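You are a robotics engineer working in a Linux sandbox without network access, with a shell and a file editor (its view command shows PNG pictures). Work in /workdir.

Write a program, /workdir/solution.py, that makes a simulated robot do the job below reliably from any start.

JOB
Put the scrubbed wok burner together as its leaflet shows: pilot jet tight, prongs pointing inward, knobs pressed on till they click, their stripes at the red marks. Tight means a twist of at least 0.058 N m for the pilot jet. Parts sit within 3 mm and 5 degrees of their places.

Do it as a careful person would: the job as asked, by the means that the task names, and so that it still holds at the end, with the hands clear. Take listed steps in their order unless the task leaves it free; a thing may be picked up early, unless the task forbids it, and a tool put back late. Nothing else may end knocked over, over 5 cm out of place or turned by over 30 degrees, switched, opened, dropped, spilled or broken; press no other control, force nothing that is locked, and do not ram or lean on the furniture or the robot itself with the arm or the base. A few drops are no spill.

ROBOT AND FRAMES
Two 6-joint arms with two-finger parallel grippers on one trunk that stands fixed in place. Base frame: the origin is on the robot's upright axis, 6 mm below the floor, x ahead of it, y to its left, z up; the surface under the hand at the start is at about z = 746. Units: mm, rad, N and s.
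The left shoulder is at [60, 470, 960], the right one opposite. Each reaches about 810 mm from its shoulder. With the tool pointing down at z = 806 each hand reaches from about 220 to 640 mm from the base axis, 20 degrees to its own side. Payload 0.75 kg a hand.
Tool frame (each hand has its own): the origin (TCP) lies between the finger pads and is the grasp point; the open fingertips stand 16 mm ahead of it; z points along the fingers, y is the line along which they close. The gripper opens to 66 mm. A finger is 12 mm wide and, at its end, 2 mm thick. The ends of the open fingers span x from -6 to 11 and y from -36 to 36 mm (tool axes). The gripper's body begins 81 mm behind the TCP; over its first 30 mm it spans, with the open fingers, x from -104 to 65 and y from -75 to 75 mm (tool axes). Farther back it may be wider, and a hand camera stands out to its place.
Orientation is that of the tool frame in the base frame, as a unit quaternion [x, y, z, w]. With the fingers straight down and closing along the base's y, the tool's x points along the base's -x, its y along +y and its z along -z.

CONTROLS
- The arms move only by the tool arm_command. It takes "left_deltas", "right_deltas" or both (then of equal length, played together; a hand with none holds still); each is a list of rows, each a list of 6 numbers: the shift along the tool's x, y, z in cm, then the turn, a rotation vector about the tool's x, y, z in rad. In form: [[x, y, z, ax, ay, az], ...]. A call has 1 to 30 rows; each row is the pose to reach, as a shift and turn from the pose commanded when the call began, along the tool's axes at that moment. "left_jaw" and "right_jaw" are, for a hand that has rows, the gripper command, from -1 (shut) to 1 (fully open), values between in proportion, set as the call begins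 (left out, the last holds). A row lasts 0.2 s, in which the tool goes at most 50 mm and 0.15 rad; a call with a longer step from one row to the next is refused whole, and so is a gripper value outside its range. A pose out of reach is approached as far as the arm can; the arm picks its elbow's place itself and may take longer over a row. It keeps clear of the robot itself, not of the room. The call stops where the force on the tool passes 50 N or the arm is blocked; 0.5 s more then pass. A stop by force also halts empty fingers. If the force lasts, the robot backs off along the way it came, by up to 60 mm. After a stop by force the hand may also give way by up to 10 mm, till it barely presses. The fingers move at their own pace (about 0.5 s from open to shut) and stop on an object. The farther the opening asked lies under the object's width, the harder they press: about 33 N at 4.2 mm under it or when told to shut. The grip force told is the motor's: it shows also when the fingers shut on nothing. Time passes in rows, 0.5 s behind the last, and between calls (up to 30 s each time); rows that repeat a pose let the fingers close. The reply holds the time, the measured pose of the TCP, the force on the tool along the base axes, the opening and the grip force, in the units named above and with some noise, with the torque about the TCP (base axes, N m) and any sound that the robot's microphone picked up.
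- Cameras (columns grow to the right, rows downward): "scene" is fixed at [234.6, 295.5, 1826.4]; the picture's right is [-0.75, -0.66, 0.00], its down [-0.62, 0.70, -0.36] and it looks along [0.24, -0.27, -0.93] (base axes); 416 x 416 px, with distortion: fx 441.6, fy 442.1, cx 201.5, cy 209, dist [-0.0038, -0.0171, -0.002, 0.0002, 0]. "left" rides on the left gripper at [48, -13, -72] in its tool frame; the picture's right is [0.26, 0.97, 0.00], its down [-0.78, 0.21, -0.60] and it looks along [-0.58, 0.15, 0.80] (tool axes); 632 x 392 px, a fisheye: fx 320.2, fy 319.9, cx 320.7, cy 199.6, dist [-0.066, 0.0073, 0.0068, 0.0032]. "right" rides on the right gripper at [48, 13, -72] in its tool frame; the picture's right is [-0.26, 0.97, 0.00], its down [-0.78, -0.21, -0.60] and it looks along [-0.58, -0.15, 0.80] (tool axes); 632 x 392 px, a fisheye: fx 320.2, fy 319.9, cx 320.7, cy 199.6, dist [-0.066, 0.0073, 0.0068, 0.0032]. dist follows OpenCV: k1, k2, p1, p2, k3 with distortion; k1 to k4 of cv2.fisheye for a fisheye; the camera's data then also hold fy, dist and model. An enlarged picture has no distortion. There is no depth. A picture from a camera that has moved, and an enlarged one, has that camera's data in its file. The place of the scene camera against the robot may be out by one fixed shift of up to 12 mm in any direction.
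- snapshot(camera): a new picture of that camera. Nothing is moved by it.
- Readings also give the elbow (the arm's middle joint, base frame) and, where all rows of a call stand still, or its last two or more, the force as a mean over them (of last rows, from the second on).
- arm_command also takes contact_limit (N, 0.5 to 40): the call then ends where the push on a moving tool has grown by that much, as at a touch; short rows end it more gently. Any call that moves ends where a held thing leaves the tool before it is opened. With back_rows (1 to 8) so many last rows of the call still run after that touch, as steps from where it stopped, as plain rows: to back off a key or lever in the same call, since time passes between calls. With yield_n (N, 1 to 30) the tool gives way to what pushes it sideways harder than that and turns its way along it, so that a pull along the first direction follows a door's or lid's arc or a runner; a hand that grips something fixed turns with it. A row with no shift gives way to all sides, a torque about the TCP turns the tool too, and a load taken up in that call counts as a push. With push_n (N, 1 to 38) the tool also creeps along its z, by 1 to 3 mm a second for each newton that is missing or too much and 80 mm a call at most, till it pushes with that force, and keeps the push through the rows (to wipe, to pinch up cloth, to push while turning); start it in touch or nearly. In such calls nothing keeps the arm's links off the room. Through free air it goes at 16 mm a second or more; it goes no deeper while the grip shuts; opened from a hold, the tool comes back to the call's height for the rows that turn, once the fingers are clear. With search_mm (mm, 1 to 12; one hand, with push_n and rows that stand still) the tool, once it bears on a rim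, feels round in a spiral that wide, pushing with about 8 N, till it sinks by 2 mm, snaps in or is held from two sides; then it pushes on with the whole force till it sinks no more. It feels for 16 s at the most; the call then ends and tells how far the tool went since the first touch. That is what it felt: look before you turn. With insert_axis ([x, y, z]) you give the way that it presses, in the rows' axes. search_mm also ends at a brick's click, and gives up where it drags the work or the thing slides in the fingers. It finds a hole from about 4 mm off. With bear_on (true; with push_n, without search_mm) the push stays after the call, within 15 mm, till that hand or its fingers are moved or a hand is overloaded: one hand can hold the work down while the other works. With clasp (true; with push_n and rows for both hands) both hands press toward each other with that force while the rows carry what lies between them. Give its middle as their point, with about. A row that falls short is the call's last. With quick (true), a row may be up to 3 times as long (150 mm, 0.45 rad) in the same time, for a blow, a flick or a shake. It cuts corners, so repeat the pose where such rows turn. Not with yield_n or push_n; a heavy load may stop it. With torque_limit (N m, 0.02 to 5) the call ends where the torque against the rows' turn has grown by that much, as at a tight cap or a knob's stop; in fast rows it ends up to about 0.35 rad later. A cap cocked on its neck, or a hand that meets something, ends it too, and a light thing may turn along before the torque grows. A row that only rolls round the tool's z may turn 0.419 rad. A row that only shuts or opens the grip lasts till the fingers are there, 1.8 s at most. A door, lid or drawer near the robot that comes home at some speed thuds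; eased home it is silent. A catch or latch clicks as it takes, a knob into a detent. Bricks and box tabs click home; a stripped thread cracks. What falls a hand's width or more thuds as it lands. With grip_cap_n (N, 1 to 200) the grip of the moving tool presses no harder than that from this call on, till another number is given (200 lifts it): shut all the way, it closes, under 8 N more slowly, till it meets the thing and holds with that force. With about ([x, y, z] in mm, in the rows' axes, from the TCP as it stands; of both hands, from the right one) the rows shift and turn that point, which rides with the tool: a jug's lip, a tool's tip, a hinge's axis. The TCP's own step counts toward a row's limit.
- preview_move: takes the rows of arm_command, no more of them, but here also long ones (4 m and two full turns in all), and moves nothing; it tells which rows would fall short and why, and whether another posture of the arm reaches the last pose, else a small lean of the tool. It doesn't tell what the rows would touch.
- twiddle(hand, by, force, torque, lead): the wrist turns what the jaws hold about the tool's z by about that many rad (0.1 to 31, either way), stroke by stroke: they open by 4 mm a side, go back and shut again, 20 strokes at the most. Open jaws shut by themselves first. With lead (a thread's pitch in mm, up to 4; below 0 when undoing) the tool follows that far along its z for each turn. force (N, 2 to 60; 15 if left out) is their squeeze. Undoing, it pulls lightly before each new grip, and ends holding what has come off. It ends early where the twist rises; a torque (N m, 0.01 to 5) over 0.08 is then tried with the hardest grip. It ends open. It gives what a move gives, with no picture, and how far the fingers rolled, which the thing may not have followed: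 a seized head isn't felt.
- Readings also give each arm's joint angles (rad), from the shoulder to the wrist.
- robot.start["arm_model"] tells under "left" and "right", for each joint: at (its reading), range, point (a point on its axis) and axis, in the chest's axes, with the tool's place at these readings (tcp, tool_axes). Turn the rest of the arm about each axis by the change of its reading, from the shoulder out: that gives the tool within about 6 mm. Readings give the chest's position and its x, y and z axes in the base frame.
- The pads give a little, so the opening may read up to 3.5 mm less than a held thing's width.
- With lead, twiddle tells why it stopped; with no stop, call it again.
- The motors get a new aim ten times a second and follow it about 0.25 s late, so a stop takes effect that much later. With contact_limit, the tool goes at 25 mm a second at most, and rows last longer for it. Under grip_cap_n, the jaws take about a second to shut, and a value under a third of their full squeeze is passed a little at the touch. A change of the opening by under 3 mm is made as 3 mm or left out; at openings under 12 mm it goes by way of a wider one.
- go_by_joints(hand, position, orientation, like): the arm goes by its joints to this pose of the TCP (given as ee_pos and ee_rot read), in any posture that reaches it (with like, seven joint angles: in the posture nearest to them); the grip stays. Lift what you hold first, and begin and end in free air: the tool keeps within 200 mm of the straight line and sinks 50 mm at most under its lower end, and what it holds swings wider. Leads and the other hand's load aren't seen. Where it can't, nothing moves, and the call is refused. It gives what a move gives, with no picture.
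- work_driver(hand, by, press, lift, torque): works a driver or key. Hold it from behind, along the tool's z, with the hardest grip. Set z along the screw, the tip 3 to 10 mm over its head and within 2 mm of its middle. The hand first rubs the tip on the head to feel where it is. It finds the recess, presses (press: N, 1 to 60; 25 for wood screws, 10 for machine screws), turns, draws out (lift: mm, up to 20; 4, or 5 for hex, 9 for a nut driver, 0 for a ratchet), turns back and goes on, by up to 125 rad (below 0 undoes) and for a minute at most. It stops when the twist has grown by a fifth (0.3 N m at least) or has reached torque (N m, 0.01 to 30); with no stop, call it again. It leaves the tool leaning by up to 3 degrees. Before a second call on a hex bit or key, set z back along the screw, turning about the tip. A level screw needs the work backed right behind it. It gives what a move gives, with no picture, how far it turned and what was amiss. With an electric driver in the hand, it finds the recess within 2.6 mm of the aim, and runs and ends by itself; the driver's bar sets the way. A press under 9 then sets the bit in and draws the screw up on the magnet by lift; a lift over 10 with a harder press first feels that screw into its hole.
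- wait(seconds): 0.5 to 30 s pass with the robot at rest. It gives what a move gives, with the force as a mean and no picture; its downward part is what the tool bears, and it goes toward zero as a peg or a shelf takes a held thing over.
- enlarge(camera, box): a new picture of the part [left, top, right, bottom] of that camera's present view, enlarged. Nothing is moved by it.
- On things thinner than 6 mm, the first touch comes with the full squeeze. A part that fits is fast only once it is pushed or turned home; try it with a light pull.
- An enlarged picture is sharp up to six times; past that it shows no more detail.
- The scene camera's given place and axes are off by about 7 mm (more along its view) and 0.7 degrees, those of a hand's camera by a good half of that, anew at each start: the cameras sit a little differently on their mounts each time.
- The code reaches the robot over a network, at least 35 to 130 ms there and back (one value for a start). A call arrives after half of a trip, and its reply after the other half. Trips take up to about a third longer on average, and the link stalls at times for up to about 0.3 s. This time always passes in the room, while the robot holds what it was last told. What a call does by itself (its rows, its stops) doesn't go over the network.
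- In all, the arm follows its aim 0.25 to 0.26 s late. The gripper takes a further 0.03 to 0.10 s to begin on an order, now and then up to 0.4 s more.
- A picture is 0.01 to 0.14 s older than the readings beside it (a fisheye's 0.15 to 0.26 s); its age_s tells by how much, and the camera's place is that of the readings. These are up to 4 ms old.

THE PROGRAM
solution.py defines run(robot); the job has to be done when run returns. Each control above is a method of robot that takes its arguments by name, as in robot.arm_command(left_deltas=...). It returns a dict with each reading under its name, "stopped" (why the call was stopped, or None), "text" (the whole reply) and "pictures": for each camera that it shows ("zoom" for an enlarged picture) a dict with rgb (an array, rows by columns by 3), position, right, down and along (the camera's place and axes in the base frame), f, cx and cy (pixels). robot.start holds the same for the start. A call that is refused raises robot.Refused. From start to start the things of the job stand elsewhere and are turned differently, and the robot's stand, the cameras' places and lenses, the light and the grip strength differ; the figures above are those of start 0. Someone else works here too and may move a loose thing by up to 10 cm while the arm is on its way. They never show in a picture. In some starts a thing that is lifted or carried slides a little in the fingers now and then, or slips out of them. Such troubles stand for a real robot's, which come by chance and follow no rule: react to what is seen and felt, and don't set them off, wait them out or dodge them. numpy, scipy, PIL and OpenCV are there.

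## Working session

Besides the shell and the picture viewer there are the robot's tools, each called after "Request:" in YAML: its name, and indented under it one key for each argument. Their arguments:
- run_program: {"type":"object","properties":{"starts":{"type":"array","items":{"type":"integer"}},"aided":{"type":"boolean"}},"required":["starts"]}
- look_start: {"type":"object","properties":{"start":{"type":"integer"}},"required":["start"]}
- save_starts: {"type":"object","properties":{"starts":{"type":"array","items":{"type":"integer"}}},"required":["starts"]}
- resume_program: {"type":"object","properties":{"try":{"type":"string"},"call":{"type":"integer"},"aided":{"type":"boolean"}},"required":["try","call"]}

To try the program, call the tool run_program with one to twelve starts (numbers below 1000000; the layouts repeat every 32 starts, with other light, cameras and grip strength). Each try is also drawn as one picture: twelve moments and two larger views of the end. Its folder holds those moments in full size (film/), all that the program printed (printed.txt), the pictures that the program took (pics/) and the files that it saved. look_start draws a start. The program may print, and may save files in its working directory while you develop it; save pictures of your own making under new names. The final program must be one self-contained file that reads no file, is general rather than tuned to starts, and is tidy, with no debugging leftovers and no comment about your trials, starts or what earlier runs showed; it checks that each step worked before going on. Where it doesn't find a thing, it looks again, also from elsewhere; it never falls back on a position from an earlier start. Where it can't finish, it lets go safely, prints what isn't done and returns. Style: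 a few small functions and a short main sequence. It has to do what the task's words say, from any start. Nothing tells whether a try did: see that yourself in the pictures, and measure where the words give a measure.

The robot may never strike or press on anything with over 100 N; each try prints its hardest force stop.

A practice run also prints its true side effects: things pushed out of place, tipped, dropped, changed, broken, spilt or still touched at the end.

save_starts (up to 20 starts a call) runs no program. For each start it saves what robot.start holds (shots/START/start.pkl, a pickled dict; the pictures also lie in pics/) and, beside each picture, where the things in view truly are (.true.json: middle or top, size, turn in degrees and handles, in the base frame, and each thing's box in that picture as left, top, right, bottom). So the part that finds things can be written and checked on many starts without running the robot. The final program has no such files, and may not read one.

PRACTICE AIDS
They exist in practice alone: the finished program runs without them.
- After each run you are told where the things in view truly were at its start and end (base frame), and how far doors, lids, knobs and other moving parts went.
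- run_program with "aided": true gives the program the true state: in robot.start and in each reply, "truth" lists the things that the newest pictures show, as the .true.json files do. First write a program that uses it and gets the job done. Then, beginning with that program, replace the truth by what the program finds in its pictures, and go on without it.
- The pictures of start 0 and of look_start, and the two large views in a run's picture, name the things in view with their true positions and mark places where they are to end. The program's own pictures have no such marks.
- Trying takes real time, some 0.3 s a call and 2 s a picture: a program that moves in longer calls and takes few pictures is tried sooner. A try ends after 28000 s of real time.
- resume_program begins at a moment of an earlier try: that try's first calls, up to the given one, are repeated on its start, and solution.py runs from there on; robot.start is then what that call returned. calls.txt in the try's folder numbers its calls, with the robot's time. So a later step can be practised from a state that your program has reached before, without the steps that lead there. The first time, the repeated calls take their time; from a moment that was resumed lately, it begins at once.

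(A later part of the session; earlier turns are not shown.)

```bash
cd /workdir && wc -l src/*
```

```text
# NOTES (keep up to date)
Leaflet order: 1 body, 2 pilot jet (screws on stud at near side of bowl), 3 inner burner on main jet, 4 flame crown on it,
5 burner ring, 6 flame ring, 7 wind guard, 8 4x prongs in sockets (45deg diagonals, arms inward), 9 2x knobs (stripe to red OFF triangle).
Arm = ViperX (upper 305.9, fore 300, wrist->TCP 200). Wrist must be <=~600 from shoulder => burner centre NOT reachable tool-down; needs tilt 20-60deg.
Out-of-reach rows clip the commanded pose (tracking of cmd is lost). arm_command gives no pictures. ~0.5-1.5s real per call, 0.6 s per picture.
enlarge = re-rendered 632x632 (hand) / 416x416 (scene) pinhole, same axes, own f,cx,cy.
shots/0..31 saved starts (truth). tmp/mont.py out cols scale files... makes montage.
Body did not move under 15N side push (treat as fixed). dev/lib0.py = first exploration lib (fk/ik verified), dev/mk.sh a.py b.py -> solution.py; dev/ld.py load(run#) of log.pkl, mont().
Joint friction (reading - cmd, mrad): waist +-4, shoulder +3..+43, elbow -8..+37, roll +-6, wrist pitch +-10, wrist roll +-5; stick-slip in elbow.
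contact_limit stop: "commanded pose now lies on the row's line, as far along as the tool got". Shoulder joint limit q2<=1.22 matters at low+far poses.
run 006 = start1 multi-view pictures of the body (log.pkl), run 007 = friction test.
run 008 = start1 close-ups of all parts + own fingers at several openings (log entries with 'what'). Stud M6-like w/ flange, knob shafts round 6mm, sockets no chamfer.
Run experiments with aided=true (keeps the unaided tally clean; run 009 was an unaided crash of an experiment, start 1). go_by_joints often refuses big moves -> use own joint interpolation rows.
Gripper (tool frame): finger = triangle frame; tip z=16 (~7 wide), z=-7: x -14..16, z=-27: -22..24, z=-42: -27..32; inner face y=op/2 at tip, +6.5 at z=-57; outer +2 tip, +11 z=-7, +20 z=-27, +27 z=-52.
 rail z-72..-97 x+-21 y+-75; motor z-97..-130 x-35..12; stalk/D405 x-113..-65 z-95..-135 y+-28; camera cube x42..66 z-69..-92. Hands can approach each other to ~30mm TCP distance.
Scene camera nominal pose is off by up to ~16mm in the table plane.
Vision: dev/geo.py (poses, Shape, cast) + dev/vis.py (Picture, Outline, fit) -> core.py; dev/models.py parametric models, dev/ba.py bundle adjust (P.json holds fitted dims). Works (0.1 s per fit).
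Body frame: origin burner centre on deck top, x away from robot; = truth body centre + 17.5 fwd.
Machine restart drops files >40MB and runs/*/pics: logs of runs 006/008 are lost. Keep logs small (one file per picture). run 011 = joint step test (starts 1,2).
  159 src/1geo.py
   96 src/2parts.py
  138 src/3vis.py
   49 src/4kin.py
  201 src/5arm.py
  113 src/6see.py
  127 src/7plan.py
  182 src/8bench.py
  224 src/9act.py
  107 src/dbg.py
    5 src/full.py
    4 src/mk.sh
   23 src/x1.py
   11 src/x10.py
    4 src/x11.py
   27 src/x12.py
    4 src/x2.py
   32 src/x3.py
   11 src/x4.py
    9 src/x5.py
   22 src/x6.py
   10 src/x7.py
   26 src/x8.py
    6 src/x9.py
 1590 total
```

```bash
cd /workdir && cat src/1geo.py src/2parts.py
```

```text
"""Assembles the wok burner: every part is found, gripped and seated by fitting its shape to the cameras' pictures."""
from functools import lru_cache
from itertools import product

import cv2
import numpy as np
from numpy.linalg import inv, norm
from scipy.optimize import least_squares
from scipy.spatial.distance import cdist
from scipy.spatial.transform import Rotation

# ---------------------------------------------------------------- poses (4 x 4, mm)

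DEG, ORIGIN = np.pi / 180, np.eye(4)


def shift(x=0.0, y=0.0, z=0.0):
    T = np.eye(4)
    T[:3, 3] = x, y, z
    return T


def motion(twist):
    """The pose for three shifts and a rotation vector."""
    T = shift(*twist[:3])
    T[:3, :3] = Rotation.from_rotvec(twist[3:]).as_matrix()
    return T


def twist_of(T):
    return np.concatenate([T[..., :3, 3], Rotation.from_matrix(T[..., :3, :3]).as_rotvec()], -1)


def turn(axis, angle):
    T, c, s = np.tile(np.eye(4), np.shape(angle) + (1, 1)), np.cos(angle), np.sin(angle)
    i, j = {"x": (1, 2), "y": (2, 0), "z": (0, 1)}[axis]
    T[..., i, i], T[..., i, j], T[..., j, i], T[..., j, j] = c, -s, s, c
    return T


def spins(count):
    return turn("z", np.arange(count) * 2 * np.pi / count)


def apply(T, points):
    return np.asarray(points, float) @ T[:3, :3].T + T[:3, 3]


def unit(v):
    return v / np.maximum(norm(v, axis=-1, keepdims=True), 1e-9)


def blur(mm, rad):
    """The covariance of a pose that is known to within so much."""
    return np.diag(np.r_[np.broadcast_to(mm, 3), np.broadcast_to(rad, 3)] ** 2)


def about(point, T):
    """The motion T, done about a point."""
    return shift(*point) @ T @ shift(*-np.asarray(point, float))


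# ---------------------------------------------------------------- shapes

# How each material looks: brightness, yellowness, redness.
IRON, BRASS, STEEL, BOWL = (.25, 0, 0), (.6, .7, .1), (.7, 0, 0), (.36, .08, .03)
RED, WHITE, BLUE, BENCH, MIRROR = (.12, .3, .7), (.8, 0, 0), (.42, -.4, -.15), (.6, 0, 0), (.4, -.2, -.07)


def lathe(profile, sides=48):
    """Rings of a body of revolution; the profile (radius, height) runs outward along its foot first."""
    a = np.arange(sides) * 2 * np.pi / sides
    return np.array([np.c_[r * np.cos(a), r * np.sin(a), np.full(sides, z)] for r, z in profile])


def boxes(*levels):
    """Rings of a stack of rectangles (x0, x1, y0, y1, z)."""
    return np.array([[(x0, y0, z), (x1, y0, z), (x1, y1, z), (x0, y1, z)] for x0, x1, y0, y1, z in levels], float)


def capped(rings, centre=None):
    """Closes both ends of a stack of rings."""
    ends = [np.tile(r.mean(0) if centre is None else [*centre, r[0, 2]], (len(r), 1)) for r in (rings[0], rings[-1])]
    return np.array([ends[0], *rings, ends[1]])


def block(x0, x1, y0, y1, z0, z1):
    return capped(boxes((x0, x1, y0, y1, z0), (x0, x1, y0, y1, z1)))


class Shape:
    """A surface of quads, made of pieces (rings, look), with its edges and a cloud of points on it."""

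    def __init__(self, *pieces, rounding=0):
        self.rounding, quads, looks, edges, sides = rounding, [], [], [], []
        for rings, look in pieces:
            ahead = np.roll(rings, -1, 1)
            q = np.stack([rings[:-1], ahead[:-1], ahead[1:], rings[1:]], 2)
            n = unit(np.cross(q[:, :, 2] - q[:, :, 0], q[:, :, 3] - q[:, :, 1]))
            none = np.zeros_like(n[:1])
            edges += [np.stack([rings, ahead], 2), np.stack([rings[:-1], rings[1:]], 2)]
            sides += [np.stack([np.r_[none, n], np.r_[n, none]], 2), np.stack([np.roll(n, 1, 1), n], 2)]
            quads.append(q.reshape(-1, 4, 3))
            looks.append(np.tile(look, (len(quads[-1]), 1)))
        self.quads, self.looks = np.concatenate(quads), np.concatenate(looks)
        self.normals = unit(np.cross(self.quads[:, 2] - self.quads[:, 0], self.quads[:, 3] - self.quads[:, 1]))
        self.edges = np.concatenate([e.reshape(-1, 2, 3) for e in edges])
        self.sides = np.concatenate([s.reshape(-1, 2, 3) for s in sides])
        self.sharp = (self.sides[:, 0] * self.sides[:, 1]).sum(1) < .9
        corners = self.quads.reshape(-1, 3)
        self.middle = (corners.min(0) + corners.max(0)) / 2
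        self.radius = norm(corners - self.middle, axis=1).max()

    def contours(self, eye):
        """For each crease and outline that faces an eye: its two ends, and the first of them as it shows on a rounded edge."""
        height, both = (self.sides * (eye - self.edges[:, :1])).sum(2, keepdims=True), self.sides.sum(1, keepdims=True)
        facing = (height > 0).sum(1, keepdims=True)
        outward = unit(np.where(facing == 1, (abs(height[:, ::-1]) * self.sides).sum(1, keepdims=True), both))
        inset = self.rounding * (outward - 2 * both / np.maximum((both * both).sum(2, keepdims=True), 1))
        return np.concatenate([self.edges, self.edges[:, :1] + inset], 1)[np.where(self.sharp, facing.ravel() > 0, facing.ravel() == 1)]

    @lru_cache(None)
    def cloud(self, spacing):
        points = []
        for a, b, c, d in self.quads:
            s = np.linspace(0, 1, int(max(norm(b - a), norm(c - d)) / spacing) + 2)[:, None, None]
            t = np.linspace(0, 1, int(max(norm(d - a), norm(c - b)) / spacing) + 2)[None, :, None]
            points.append(((a + s * (b - a)) * (1 - t) + (d + s * (c - d)) * t).reshape(-1, 3))
        points = np.concatenate(points)
        return points[np.unique(np.round(points / (.8 * spacing)), axis=0, return_index=True)[1]]


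def cast(eye, rays, things):
    """Distance and shaded look of what each ray meets among the things (shape, pose)."""
    depth, look = np.full(len(rays), np.inf), np.full((len(rays), 3), np.nan)
    for shape, T in things:
        origin, d = apply(inv(T), eye), rays @ T[:3, :3]
        to = shape.middle - origin
        near = np.flatnonzero((d @ to > np.sqrt(max(to @ to - shape.radius ** 2, 0))) | (norm(to) < shape.radius))
        height = ((shape.quads[:, 0] - origin) * shape.normals).sum(1)
        front = np.flatnonzero(height < -1e-6)
        if not len(near) or not len(front):
            continue
        q, d32 = shape.quads[front] - origin, d[near].astype("f4")
        walls = np.cross(np.roll(q, -1, 1), q).astype("f4")
        inside = d32 @ walls[:, 0].T >= 0
        for k in (1, 2, 3):
            inside &= d32 @ walls[:, k].T >= 0
        ray, face = np.nonzero(inside)
        ray, face = near[ray], front[face]
        t = height[face] / np.minimum((d[ray] * shape.normals[face]).sum(1), -1e-9)
        order = np.argsort(-t)
        order = order[t[order] < depth[ray[order]]]
        ray, face = ray[order], face[order]
        depth[ray], look[ray] = t[order], shape.looks[face]
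        look[ray, 0] *= .35 + .65 * np.clip(1.4 * shape.normals[face] @ T[2, :3], 0, 1)
    return depth, look


# ---------------------------------------------------------------- the burner, its parts and the gripper
# The world frame lies in the middle of the burner, on the deck of its body, with x pointing away from the knobs.

BOARD_TOP, TABLE_TOP = -45, -57
SOCKETS = [turn("z", a * DEG) @ shift(-101) for a in (-135, 135, -45, 45)]
HOLDERS = [shift(-146, 178.5 + 52 * k, BOARD_TOP) for k in range(4)]
STUD, SHAFTS = shift(-64), [shift(-131, 50), shift(-131, -50)]


def sleeve(T, height):
    outer, inner = (-14.6, 14.6, -10.6, 10.6), (-10.6, 10.6, -6.6, 6.6)
    return apply(T, boxes((*outer, -3), (*outer, height), (*inner, height), (*inner, -3)))


def patch(*corners):
    return capped(np.array([corners], float))[1:]


BODY = Shape((lathe([(73, 1), (0, 1)]), BOWL), (lathe([(77, -3), (77, 5.5), (75.5, 7), (73, 7), (73, 1)]), STEEL),
             (lathe([(31, 1), (31, 6.5), (29.5, 8), (27, 8), (27, 1)], 32), IRON),
             (lathe([(8.7, 1), (8.7, 16.5), (7.2, 18), (3.8, 18)], 24), BRASS), (lathe([(3.8, 18), (0, 18)], 24), IRON),
             (apply(STUD, lathe([(6, 1), (6, 2.8), (3, 2.8), (3, 10.6), (2, 12.3), (0, 12.3)], 16)), BRASS),
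             *[(apply(T, lathe([(11, -3), (11, 3.2), (2.9, 3.2), (2.9, 13.3), (2.1, 14.4), (0, 14.4)], 24)), BRASS) for T in SHAFTS],
             *[(apply(T, patch((20.8, 0, .05), (28, -4.3, .05), (28, 4.3, .05))), RED) for T in SHAFTS],
             *[(sleeve(T, 16), IRON) for T in SOCKETS])
CASING = Shape((block(-158.5, 110, -110, 110, BOARD_TOP, 0), STEEL), rounding=4)
BOARD = Shape((block(-180, 160, -370, 370, TABLE_TOP, BOARD_TOP), BLUE), *[(sleeve(T, 14), BLUE) for T in HOLDERS])
TABLE = Shape((block(-420, 300, -595, 700, TABLE_TOP - 30, TABLE_TOP), BENCH))
SURROUNDINGS = [(CASING, ORIGIN), (BOARD, ORIGIN), (TABLE, ORIGIN)]


def mirrored(rings, opening, look):
    rings = capped(np.array(rings, float)) + [0, opening / 2 + .2, 0]
    return (rings, look), ((rings * [1, -1, 1])[:, ::-1], look)


@lru_cache(None)
def fingertips(opening):
    return Shape(*mirrored([[(-15.1, 3.45, -25), (20.85, 3.45, -25), (16.3, 19.7, -25), (-11, 19.7, -25)],
                            [(-1.43, 0, 16), (8.8, 0, 16), (8.2, 1.8, 16), (-1, 1.8, 16)]], opening, (0, 0, 0)))


@lru_cache(None)
def knuckles(opening):
    return Shape(*mirrored(boxes((-30, 27, 5, 28, -72), (-23, 27, 4, 27, -46), (-21, 27, 4, 25, -38), (-16, 21, 3, 20, -24)), opening, IRON))


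PALM = Shape(*[(block(*b), IRON) for b in ((-21, 24, -75, 75, -100, -72), (-66, 24, -32, 32, -200, -97),
                                           (-113, -65, -28, 28, -140, -95), (40, 66, -27, 27, -95, -69))])
CAMERA = 48, 0, -72


def hand_cloud(opening):
    return np.r_[fingertips(round(opening)).cloud(5), knuckles(round(opening)).cloud(12), PALM.cloud(12)]


def grips(point, heading, reach, width, opening, steepest=60, penalty=0):
    """Tool poses, in a part's frame, that pinch it at a point, from all the slants about the closing line."""
    slants = np.arange(-steepest, steepest + 1, 5) * DEG
    return [dict(pose=shift(*point) @ turn("z", heading * DEG) @ turn("y", np.pi + slant) @ flip @ shift(-3.6, 0, -reach),
                 width=width, opening=opening, penalty=penalty) for slant in slants for flip in spins(2)]


class Kind:
    """A sort of part: its shape and grips, how deep it enters its seat, and how it shows from above."""

    def __init__(self, name, shape, grips, depth, spot, tilts=(0,), round=True, drop=0, weight=.5):
        self.name, self.shape, self.grips, self.depth, self.spot, self.tilts, self.round = name, shape, grips, depth, spot, tilts, round
        self.alike, self.drop, self.weight = spins(36 if round else 1), drop, weight


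JET = Kind("pilot jet", Shape((lathe([(0, 0), (3.2, 0)], 16), IRON), (lathe([(3.2, 0), (7, 0), (7, 11.6), (0, 11.6)], 24), BRASS),
                              (lathe([(7.5, 11.6), (7.5, 29.8), (3.5, 36.5), (0, 36.5)], 6), BRASS),
                              (lathe([(3.9, 34), (3.9, 39.3), (2.2, 40.2), (0, 40.2)], 16), BRASS)),
           grips((0, 0, 22), 0, 14, 14, 30, 95), 6.3, ("brass", 0, 11, 10), (90,))
INNER = Kind("inner burner", Shape((lathe([(9.5, 0), (16, 0), (16, 19.8), (21, 34.2), (21, 40), (12.8, 40), (11.85, 39), (11.85, 20),
                                           (9.5, 20), (9.5, 0)], 32), IRON)), grips((0, 0, 36), 0, 8, 42, 60), 17, ("iron", 0, 21, 35))
CROWN = Kind("flame crown", Shape((lathe([(0, 0), (11.2, 0), (11.2, 7.2), (21, 7.2), (21, 18.3), (16.5, 22.2), (0, 23)], 32), BRASS)),
             grips((0, 0, 14), 0, 13, 42, 60), 7, ("brass", 0, 21, 18))
RING = Kind("burner ring", Shape((lathe([(33.8, 0), (51, 0), (53, 2), (53, 24), (51, 26), (36, 26), (36, 31.6), (34.5, 33), (32, 33),
                                         (32, 1.8), (33.8, 0)]), IRON)), grips((0, 34, 32), 0, 16, 4, 16, 50), 7, ("iron", 32, 53, 24), (0, 12), drop=8, weight=5)
FLAME = Kind("flame ring", Shape((lathe([(38.8, 0), (53, 0), (53, 12.8), (50.6, 16), (36.8, 16), (36.8, 2), (38.8, 0)]), BRASS)),
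             grips((0, 44.5, 7.5), 0, 16, 16, 30), 7, ("brass", 37, 53, 14), (0, 12), drop=4, weight=3)
GUARD = Kind("wind guard", Shape((lathe([(78, 46), (78, 1.7), (79.5, 0), (81.2, 0), (81.2, 46)], 64), MIRROR),
                                 (lathe([(81.2, 46), (78, 46)], 64), WHITE)), grips((0, 79.5, 38), 0, 8, 4, 18), 7, ("edge", 77, 82, 46), weight=3)
PRONG_SIDE = np.array([(-10, 0), (10, 0), (10, 54.8), (45, 54.8), (45, 64), (0, 82), (-10, 82)])
PRONG_GRIPS = grips((4, 0, 68), 0, 6, 12, 30, 70) + grips((24, 0, 64), 0, 10, 12, 30, 70, 1) + grips((17.5, 0, 60), 90, 10, 55, 66, 70, 2)
PRONG = Kind("wok prong", Shape((apply(turn("x", np.pi / 2), capped(np.array([np.insert(PRONG_SIDE, 2, y, 1) for y in (-6, 6)]), (0, 65))), IRON),
                                rounding=1.3),
             [grip for grip in PRONG_GRIPS if norm(apply(grip["pose"], CAMERA)[:2] * [.7, 1]) > 26], 16, ("iron", 0, 12, 12), (0, 90), False, weight=2)
KNOB = Kind("gas knob", Shape((lathe([(0, 0), (3.4, 0)], 16), (-.5, .3, .5)), (lathe([(3.4, 0), (18.8, 0), (18.8, 11.4), (0, 11.4)], 32), RED),
                              (block(-18.2, 18.2, -5.6, 5.6, 11.4, 29.6), RED),
                              (patch((2.6, -1.6, 29.8), (18, -1.6, 29.8), (18, 1.6, 29.8), (2.6, 1.6, 29.8)), WHITE)),
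            grips((0, 0, 21), 0, 12, 11, 30, 90) + grips((0, 0, 17), 90, 12, 36, 54, 90, 3), 11, ("red", 0, 18, 15), (0, 30), False)
```

```bash
cd /workdir && cat src/3vis.py src/4kin.py src/5arm.py
```

```text
# ---------------------------------------------------------------- pictures and fitting

class Picture:
    """A camera's picture, as brightness, yellowness and redness, with its lens, its pose and what blocks its view."""

    def __init__(self, data, pose=None, masks=()):
        self.given = shift(*data["position"])
        self.given[:3, :3] = Rotation.from_matrix(np.c_[data["right"], data["down"], data["along"]]).as_matrix()
        self.pose = self.given if pose is None else pose
        self.masks = [(shape, inv(self.pose) @ T) for shape, T in masks]
        self.focus = np.array([data["f"], data.get("fy", data["f"])])
        self.centre = np.array([data["cx"], data["cy"]]) - .5
        self.fisheye = data["dist"] if data.get("model") == "fisheye" else None
        self.rgb = data["rgb"]
        r, g, b = cv2.split(cv2.GaussianBlur(self.rgb.astype("f4") / 255, (0, 0), .8))
        gain = 1 / (cv2.GaussianBlur((r + g + b) / 3, (0, 0), 8) + .3)
        self.look = cv2.merge([.2 * (r + g + b), np.minimum(r, g) - b + .3 * (r - b), r - g]) * gain[..., None]
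        self.size = np.array(self.rgb.shape[1::-1])

    def tone(self, name):
        """How much each pixel is of a tone, from 0 to 1."""
        r, g, b = cv2.split(cv2.GaussianBlur(self.rgb.astype("f4") / 255, (0, 0), 1))
        red, yellow, blue = np.array([r - g, np.minimum(r, g) - b, b - r]) / (r + g + b + .1)
        factors = {"red": [red / .3], "brass": [yellow / .2, 2.5 - red / .1], "iron": [2.5 - np.maximum(r, b) / .2, 1.3 - blue / .15],
                   "edge": [norm(np.gradient(self.look, axis=(0, 1)), axis=(0, 3)) / .06]}
        return np.clip(factors[name], 0, 1).prod(0)

    def project(self, points):
        p = apply(inv(self.pose), points)
        if self.fisheye is None:
            return self.centre + self.focus * p[..., :2] / np.maximum(p[..., 2:], 1e-3)
        r = norm(p[..., :2], axis=-1, keepdims=True) + 1e-9
        a = np.minimum(np.arctan2(r, p[..., 2:]), 1.3)
        return self.centre + self.focus * p[..., :2] / r * a * np.polyval([*self.fisheye[::-1], 1], a * a)

    def holds(self, pixels, margin=3):
        inside = ((pixels > margin) & (pixels < self.size - 1 - margin)).all(-1)
        return inside if self.fisheye is None else inside & (norm(pixels - self.centre, axis=-1) < 305)

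    def free(self, rays):
        """How far the view is free along these rays."""
        return cast(np.zeros(3), rays @ self.pose[:3, :3], self.masks)[0]

    def at(self, pixels):
        flat = pixels.reshape(len(pixels), -1, 2).astype("f4")
        return cv2.remap(self.look, flat, None, cv2.INTER_LINEAR, borderMode=cv2.BORDER_REPLICATE).reshape(*pixels.shape[:-1], 3)


class Outline:
    """Points on the edges that some things should show in a picture, and the change of look across each."""

    def __init__(self, picture, things, others=(), count=500):
        self.picture, eye = picture, picture.pose[:3, 3]
        ends = np.concatenate([apply(T, shape.contours(apply(inv(T), eye))) for shape, T in things])
        a, b = ends[:, 0], ends[:, 1]
        length = norm(unit(b - eye) - unit(a - eye), axis=1) * picture.focus[0]
        length *= picture.holds(picture.project((a + b) / 2)) | (length > 40)
        marks = np.arange(1.5, length.sum(), max(3, length.sum() / (2 * count)))
        k = np.searchsorted(np.cumsum(length), marks)
        along = (np.cumsum(length)[k] - marks) / length[k]
        points, tangent = b[k] + along[:, None] * (a - b)[k], unit(b - a)[k]
        keep = picture.holds(picture.project(points))
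        points, tangent, inset = points[keep], tangent[keep], (ends[:, 2] - a)[k[keep]]
        rays, distance = unit(points - eye), norm(points - eye, axis=1)
        across = unit(np.cross(rays, tangent)) / picture.focus[0]
        fan = np.concatenate([rays, rays - 1.6 * across, rays + 1.6 * across])
        depth, look = cast(eye, fan, [*things, *others])
        depth, look = depth.reshape(3, -1), look.reshape(3, -1, 3)
        step = look[2] - look[1]
        keep = (depth[0] > distance - .5) & (depth[1:].max(0) > distance - 6) & ~(norm(step, axis=1) < .06)
        aside = across * (3 + picture.focus[0] / 150)
        keep[keep] = picture.free(np.r_[(rays - aside)[keep], (rays + aside)[keep]]).reshape(2, -1).min(0) > distance[keep] - 2
        self.points, self.step = (points + inset)[keep], step[keep]
        self.normal = unit(picture.project(self.points + (across * distance[:, None])[keep]) - picture.project(self.points))
        self.weight = np.clip(np.nan_to_num(norm(self.step, axis=1), nan=.2) / .3, .3, 1)

    def response(self, pixels):
        """How well the picture changes as expected at these pixels (points x places x 2), from 0 to 1."""
        n = self.normal[:, None]
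        change = self.picture.at(pixels + n) - self.picture.at(pixels - n)
        signed, size = (change * unit(np.nan_to_num(self.step))[:, None]).sum(2), norm(change, axis=2)
        return np.where(np.isnan(self.step[:, :1]), .7 * size, np.maximum(signed, 0) + .15 * size)

    def peaks(self, points, reach):
        """Offsets along the normals and strengths of the four best edges near each point."""
        s = np.arange(-reach - 1, reach + 1.1, .5 if reach < 8 else 1)
        start = self.picture.project(points)
        line = start[:, None] + s[None, :, None] * self.normal[:, None]
        side = self.normal[:, None, ::-1] * [1.2, -1.2]
        r = (self.response(line - side) + self.response(line) + self.response(line + side)) / 3
        a, b, c = r[:, :-2], r[:, 1:-1], r[:, 2:]
        strength = np.where((b > a) & (b >= c), b, 0)
        place = s[1:-1] + (s[1] - s[0]) * np.clip((c - a) / (2 * np.maximum(2 * b - a - c, 1e-9)), -.5, .5)
        best = np.argsort(-strength, 1)[:, :4]
        strength = np.take_along_axis(strength, best, 1) / (.06 * self.weight[:, None])
        return (start * self.normal).sum(1)[:, None] + np.take_along_axis(place, best, 1), strength ** 2 / (1 + strength ** 2)

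    def slide(self, reach, stride=1):
        """The shift in the picture, within reach, at which the outline fits best, and its score."""
        g = np.arange(-reach, reach + 1, stride)
        shifts = np.stack(np.meshgrid(g, g), 2).reshape(-1, 2)
        r = self.response(self.picture.project(self.points)[:, None] + shifts) / (.06 * self.weight[:, None])
        score = self.weight @ (r * r / (1 + r * r)) / (self.weight.sum() + 3)
        return shifts[score.argmax()], score.max()


def fit(pictures, things, others=(), pivot=None, sigma=(10, .1), reaches=(12, 5, 3), count=500):
    """The rigid motion of the things that makes their edges meet those in the pictures, its score and covariance.

    sigma gives the spread expected of the shift and of the turn about the pivot: two or six numbers, or a covariance."""
    pivot = apply(things[0][1], things[0][0].middle) if pivot is None else pivot
    prior = inv(sigma) if np.ndim(sigma) == 2 else np.diag(np.repeat(sigma, 6 // len(sigma)) ** -2.)
    x, score, info = np.zeros(6), 0., prior
    for reach in reaches:
        M = about(pivot, motion(x))
        outlines = [Outline(p, [(s, M @ T) for s, T in things], others, count) for p in pictures]
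        outlines = [(o, apply(inv(M), o.points), *o.peaks(o.points, reach)) for o in outlines if len(o.points) > 5]
        if not outlines:
            return M, 0., inv(prior)
        for width in np.geomspace(reach / 2, max(reach / 6, .7), 5):
            M, info, pull, met, due = about(pivot, motion(x)), prior.copy(), -prior @ x, 0, 3
            for o, points, places, strength in outlines:
                p = apply(M, points)
                now = o.picture.project(p)
                slope = np.stack([((o.picture.project(p + .01 * e) - now) * o.normal).sum(1) * 100 for e in np.eye(3)], 1)
                J = np.c_[slope, np.cross(p - pivot - x[:3], slope)]
                gap = places - (now * o.normal).sum(1)[:, None]
                w = strength * np.exp(-gap ** 2 / (2 * width ** 2))
                w *= (o.weight / (w.sum(1) + .15) / (4 * width ** 2))[:, None]
                info += J.T @ (J * w.sum(1)[:, None])
                pull += J.T @ (w * gap).sum(1)
                met += o.weight @ (strength * np.exp(-gap ** 2 / 4.5)).max(1)
                due += o.weight.sum()
            step = np.linalg.solve(info, pull)
            x, score = np.r_[x[:3] + step[:3], twist_of(motion(step) @ motion(x))[3:]], met / due
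    return about(pivot, motion(x)), score, inv(info)


# ---------------------------------------------------------------- the arms' geometry

UPPER_ARM, FOREARM, HAND, CROOK = 305.85, 300., 199.75, .196
LOWEST, HIGHEST = np.array([-2, -.9, .26, -2.95, .2, -2.95]), np.array([2, 1.2 + CROOK, 2.3, 2.95, 2.12, 2.95])


def forward(q):
    """The tool's pose, seen from the shoulder, for the joint angles q."""
    a, b, c, d, e, f = np.moveaxis(np.asarray(q), -1, 0)
    return (turn("z", a) @ turn("y", b) @ shift(z=UPPER_ARM) @ turn("y", c) @ shift(z=FOREARM)
            @ turn("z", d) @ turn("y", e) @ turn("z", f) @ shift(z=HAND))


def backward(T):
    """The joint angles for tool poses seen from the shoulder; the elbow is straight where they are out of reach."""
    w = T[..., :3, 3] - HAND * T[..., :3, 2]
    waist = np.arctan2(w[..., 1], w[..., 0])
    elbow = np.arccos(np.clip(((w * w).sum(-1) - UPPER_ARM ** 2 - FOREARM ** 2) / (2 * UPPER_ARM * FOREARM), -1, 1))
    shoulder = np.arctan2(norm(w[..., :2], axis=-1), w[..., 2]) - np.arctan2(FOREARM * np.sin(elbow), UPPER_ARM + FOREARM * np.cos(elbow))
    M = turn("y", -shoulder - elbow) @ turn("z", -waist) @ T
    return np.stack([waist, shoulder, elbow, np.arctan2(M[..., 1, 2], M[..., 0, 2]), np.arccos(np.clip(M[..., 2, 2], -1, 1)),
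                     np.arctan2(M[..., 2, 1], -M[..., 2, 0])], -1)


def sweep(a, b):
    """The length (mm) of an even move between two postures, at its fastest; a radian of the tool's turn counts as 320."""
    T = forward(np.linspace(a, b, 9))
    steps = 8 * twist_of(inv(T[:-1]) @ T[1:]).reshape(8, 2, 3)
    return max((norm(steps, axis=2) * [1, 320]).max(), 200 * abs(b - a).max())


def overloaded(q, weight, limit=10.7):
    """Whether a weight (N) is held so far out that the shoulder can still lower it, but no longer raise it."""
    return moment(q) + weight * norm(forward(q)[..., :2, 3], axis=-1) / 1000 > limit


def moment(q):
    """The moment (N m) of the arm's own weight about the shoulder."""
    b, c = q[..., 1], q[..., 2]
    return (15.8 * UPPER_ARM * np.sin(b) + 7.5 * FOREARM * np.sin(b + c) + 4 * norm(forward(q)[..., :2, 3], axis=-1)) / 1000


def strain(q):
    """How awkward postures are: infinite past the joints' limits, and growing toward them."""
    slack = np.minimum(q - LOWEST, HIGHEST - q)
    cost = (np.maximum(1 - slack / [.1, .12, .4, .2, .2, .2], 0) ** 2) @ [1, 3, 6, 2, 2, 2] + 6 * np.maximum(.8 - q[..., 4], 0) ** 2
    return np.where(slack.min(-1) > 0, cost, np.inf)


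# ---------------------------------------------------------------- cameras and arms

class Mishap(Exception):
    """A step did not go as planned."""


class Camera:
    def __init__(self, robot, name, hands):
        self.robot, self.name, self.hands = robot, name, hands
        self.lens = Picture(robot.start["pictures"][name])
        self.mount = self.lens.given

    def pose(self):
        return ORIGIN

    def eye(self):
        return self.pose() @ self.mount

    def picture(self, reply):
        return Picture(next(iter(reply["pictures"].values())), self.eye(), [m for hand in self.hands for m in hand.shapes()])

    def snapshot(self):
        return self.picture(self.robot.snapshot(camera=self.name))

    def zoom(self, point, radius):
        """An enlarged picture of a ball about a point."""
        self.lens.pose, size = self.eye(), self.lens.size
        half = np.clip(self.lens.focus[0] * radius / norm(point - self.eye()[:3, 3]), size[0] / 12, size[1] / 2 - 1)
        centre = np.clip(self.lens.project(point), half, size - half)
        return self.picture(self.robot.enlarge(camera=self.name, box=[int(v) for v in (*(centre - half), *(centre + half))]))

    def look(self, point):
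        return self.zoom(point, 105) if norm(point - self.eye()[:3, 3]) > 165 else self.snapshot()


class Arm(Camera):
    """An arm with its camera. Its joints stick, so each is aimed past its goal by the play that friction leaves it."""
    STIFFNESS = np.array([240, 240, 270, 60, 115, 40]) * 1000
    ERRORS = np.array([.03, .015, .015, .04, .03, .05, 25, 25, 15, .6, .6, 1, .007, .007, .005])
    PAD = np.array([3.6, 0, 12])

    def __init__(self, robot, name, hands):
        super().__init__(robot, name, hands)
        self.side = 1 if name == "left" else -1
        self.shoulder = self.base = shift(60, 470 * self.side, 960)
        self.errors, self.sightings = np.zeros(15), []
        self.note(robot.start)
        self.mount = self.bracket = inv(self.pose()) @ self.lens.given
        self.aim, self.way, self.held, self.idle = self.angles, np.zeros(6), None, 0

    def note(self, reply):
        self.reply, self.opening = reply, reply[self.name + "_opening"]
        reading = shift(*reply[self.name + "_ee_pos"])
        reading[:3, :3] = Rotation.from_quat(reply[self.name + "_ee_rot"]).as_matrix()
        self.angles = backward(inv(self.shoulder) @ reading)
        self.support = reply.get(self.name + "_mean force", reply[self.name + "_wrist_force"])[2]
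        self.twist = reply[self.name + "_ft_torque"][2]

    @property
    def load(self):
        return self.held.kind.weight if self.held else 0

    def pose(self, q=None, errors=None):
        errors = self.errors if errors is None else errors
        return shift(*errors[6:9]) @ self.base @ forward((self.angles if q is None else q) + errors[:6])

    def solve(self, T):
        return backward(inv(shift(*self.errors[6:9]) @ self.base) @ T) - self.errors[:6]

    def raised(self, q, height):
        """A posture with the tool higher: by the elbow as far as the shoulder is overloaded, and else by the shoulder."""
        stretch = np.clip(height / FOREARM, 0, max(q[2] - .2, 0)) * overloaded(q, self.load)
        q, before = q + stretch * np.array([0, 0, -1, 0, np.cos(q[3]), 0]), forward(q)[2, 3]
        return q - max(before + height - forward(q)[2, 3], 0) / norm(forward(q)[:2, 3]) * np.eye(6)[1]

    def shapes(self):
        return [(shape, self.pose()) for shape in (fingertips(round(self.opening)), knuckles(round(self.opening)), PALM)]

    def bulk(self, q):
        """Points on the hand and around the forearm."""
        forearm = self.base @ turn("z", q[0]) @ turn("y", q[1]) @ shift(z=UPPER_ARM) @ turn("y", q[2])
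        return np.r_[apply(self.pose(q), hand_cloud(40)[::7]), apply(forearm, lathe([(45, z) for z in range(0, 331, 55)], 6)).reshape(-1, 3)]

    def calibrate(self, angles, eye, pivot, spread):
        """Refits the errors of the joints' zeros, the shoulder's place and the camera's mount, given where the camera was seen."""
        self.sightings.append((angles, shift(*-pivot), inv(eye) @ shift(*pivot), inv(np.linalg.cholesky(spread + blur(.4, .002)))))
        q, before, after, weights = map(np.array, zip(*self.sightings))

        def mount(errors):
            return about(self.PAD, motion(errors[9:])) @ self.bracket

        def misfit(errors):
            off = weights @ twist_of(before @ self.pose(q, errors) @ mount(errors) @ after)[..., None]
            return np.r_[off.ravel(), errors / self.ERRORS]
        self.errors = least_squares(misfit, self.errors, loss="soft_l1", x_scale=self.ERRORS).x
        self.mount = mount(self.errors)

    def jacobian(self, q, point):
        """How a point of the tool shifts, and the tool turns, with each joint."""
        now, moved = self.pose(q) @ shift(*point), self.pose(q + 1e-5 * np.eye(6)) @ shift(*point)
        return np.c_[moved[:, :3, 3] - now[:3, 3], twist_of(moved @ inv(now))[:, 3:]].T / 1e-5

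    def lead(self, q):
        """How far the joints must be aimed past a posture, for their friction and the weight of the arm and its load."""
        play = np.array([2.2, 1.75 * moment(q), 7, 3.2, 3.5, 1.7])
        return (self.way * play - [0, play[1] + 7, 9, 0, 0, 0]) / 1000 + self.load * self.jacobian(q, self.PAD)[2] / self.STIFFNESS

    def send(self, aims, opening=None, **options):
        """Plays one row for each set of joint aims."""
        if opening is not None:
            options[self.name + "_jaw"] = float(np.clip(opening / 33 - 1, -1, 1))
        for first in range(0, len(aims), 30):
            chunk = np.array(aims[first:first + 30])
            rows = twist_of(inv(forward(self.aim)) @ forward(chunk)) * np.repeat([.1, 1], 3)
            self.note(self.robot.arm_command(**{self.name + "_deltas": rows.tolist()}, **options))
            self.aim = chunk[-1]
            if self.reply["stopped"] or "out of reach" in self.reply["text"]:
                self.relax()
                raise Mishap(f"the {self.name} arm was stopped")

    def relax(self):
        """Makes the arm aim at where it is."""
        self.aim, self.way = self.angles, np.zeros(6)
        self.jump(self.angles + self.lead(self.angles))

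    def jaws(self, opening, **options):
        self.send([self.aim] * 3, opening, **options)

    def jump(self, q):
        """Goes to joint angles by the robot's own means, which also tells what it is then aiming at."""
        T = self.shoulder @ forward(q)
        like = np.insert((q + [0, -CROOK, CROOK, 0, 0, 0]) * np.where([1, 0, 0, 1, 0, 1], -self.side, 1), 2, 0)
        self.note(self.robot.go_by_joints(hand=self.name, position=T[:3, 3].tolist(), like=like.tolist(),
                                          orientation=Rotation.from_matrix(T[:3, :3]).as_quat().tolist()))
        self.aim, self.way = q, np.zeros(6)

    def follow(self, *corners, pace=30, opening=None, rest=1, trim=0):
        """Moves through sets of joint angles, by about pace mm a row."""
        last, aims = self.angles, [self.aim]
        for q in corners:
            self.way = np.where(abs(q - last) > 4e-4, np.sign(q - last), self.way)
            last, aim = q, q + trim + self.lead(q)
            aims += list(np.linspace(aims[-1], aim, int(sweep(aims[-1], aim) / pace) + 2)[1:])
        self.send(aims[1:] + aims[-1:] * rest, opening)

    def nudge(self, *corners, rest=0):
        """Moves on by a little, keeping whatever lies between the joints and their aims."""
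        self.follow(*corners, rest=rest, trim=self.aim - self.angles - self.lead(self.angles))

    def reach(self, T, opening=None):
        """Moves to a pose nearby, or as close as the length of the arm and the strength of its shoulder allow."""
        q = self.solve(T)
        stretch = max(self.angles[1] - q[1], 0) if overloaded(self.angles, self.load) else 0
        q += min(stretch, (q[2] - .2) / 2) * np.array([0, 1, -2, 0, 1, 0])
        if abs(q - self.angles).max() > 1.5 or (q < LOWEST - .08).any() or (q > HIGHEST + [0, .02, 0, .08, .06, .08]).any():
            raise Mishap("out of reach")
        self.follow(q, pace=20, opening=opening)

    def lower(self, goal, point=PAD, within=1.2, push=3.5):
        """Lowers a point of the tool onto its goal; tells whether it met something on the way.

        The waist and the wrist, which stick least, keep it within so many mm of the plumb line; with None it gives way sideways."""
        weights, reluctance = np.array([1, 1, 0, 25, 25, 25]), np.diag([150, 1e5, 1e5, 15, 15, 8])
        for _ in range(40):
            off = np.r_[apply(goal, point) - apply(self.pose(), point), twist_of(goal @ inv(self.pose()))[3:]]
            height, astray = -off[2], max(norm(off[:2]) - within, 0) if within else 0
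            if height < .8 and not astray:
                break
            J = self.jacobian(self.angles, point)
            A = J * weights[:, None] * bool(within)
            steer = np.linalg.solve(A.T @ A + reluctance ** 2, A.T @ (off * weights))
            step = min(height - 4 * astray, height / 3 + 1.5, 10 if within else 3) + J[2] @ steer
            self.nudge(self.solve(shift(z=-max(step, 0)) @ self.pose()) + steer)
            if self.support > self.idle + push:
                return True
        return False

    def feel(self, floor, point, push):
        """Lowers a point of the tool to a height while rocking at the waist; tells whether it got there.

        Where it lands on a rim the yielding arm rubs it outward, so that it scans a patch of some mm for the hole."""
        for _ in range(10):
            self.nudge(*[self.solve(shift(z=-.7 * k) @ self.pose()) + [swing * .002, 0, 0, 0, 0, 0] for k, swing in enumerate((1, -1, 1, -1, 0), 1)])
            if apply(self.pose(), point)[2] < floor or self.support > self.idle + push:
                break
        return apply(self.pose(), point)[2] < floor

    def press(self, point, force):
        """Presses a point of the tool straight down with so many newtons."""
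        self.send([self.angles + self.trail - force * self.jacobian(self.angles, point)[2] / self.STIFFNESS] * 2)

    def tare(self):
        """Sets the joints going downward and notes the force that the free hand then feels, and how it trails its aim."""
        self.nudge(self.solve(shift(z=-1) @ self.pose()), rest=1)
        self.idle, self.trail = self.support, self.aim - self.angles

    def ease(self):
        """Stops pressing."""
        self.send([self.angles + self.trail + (self.aim - self.angles - self.trail) * k for k in (.66, .33, 0)])
```

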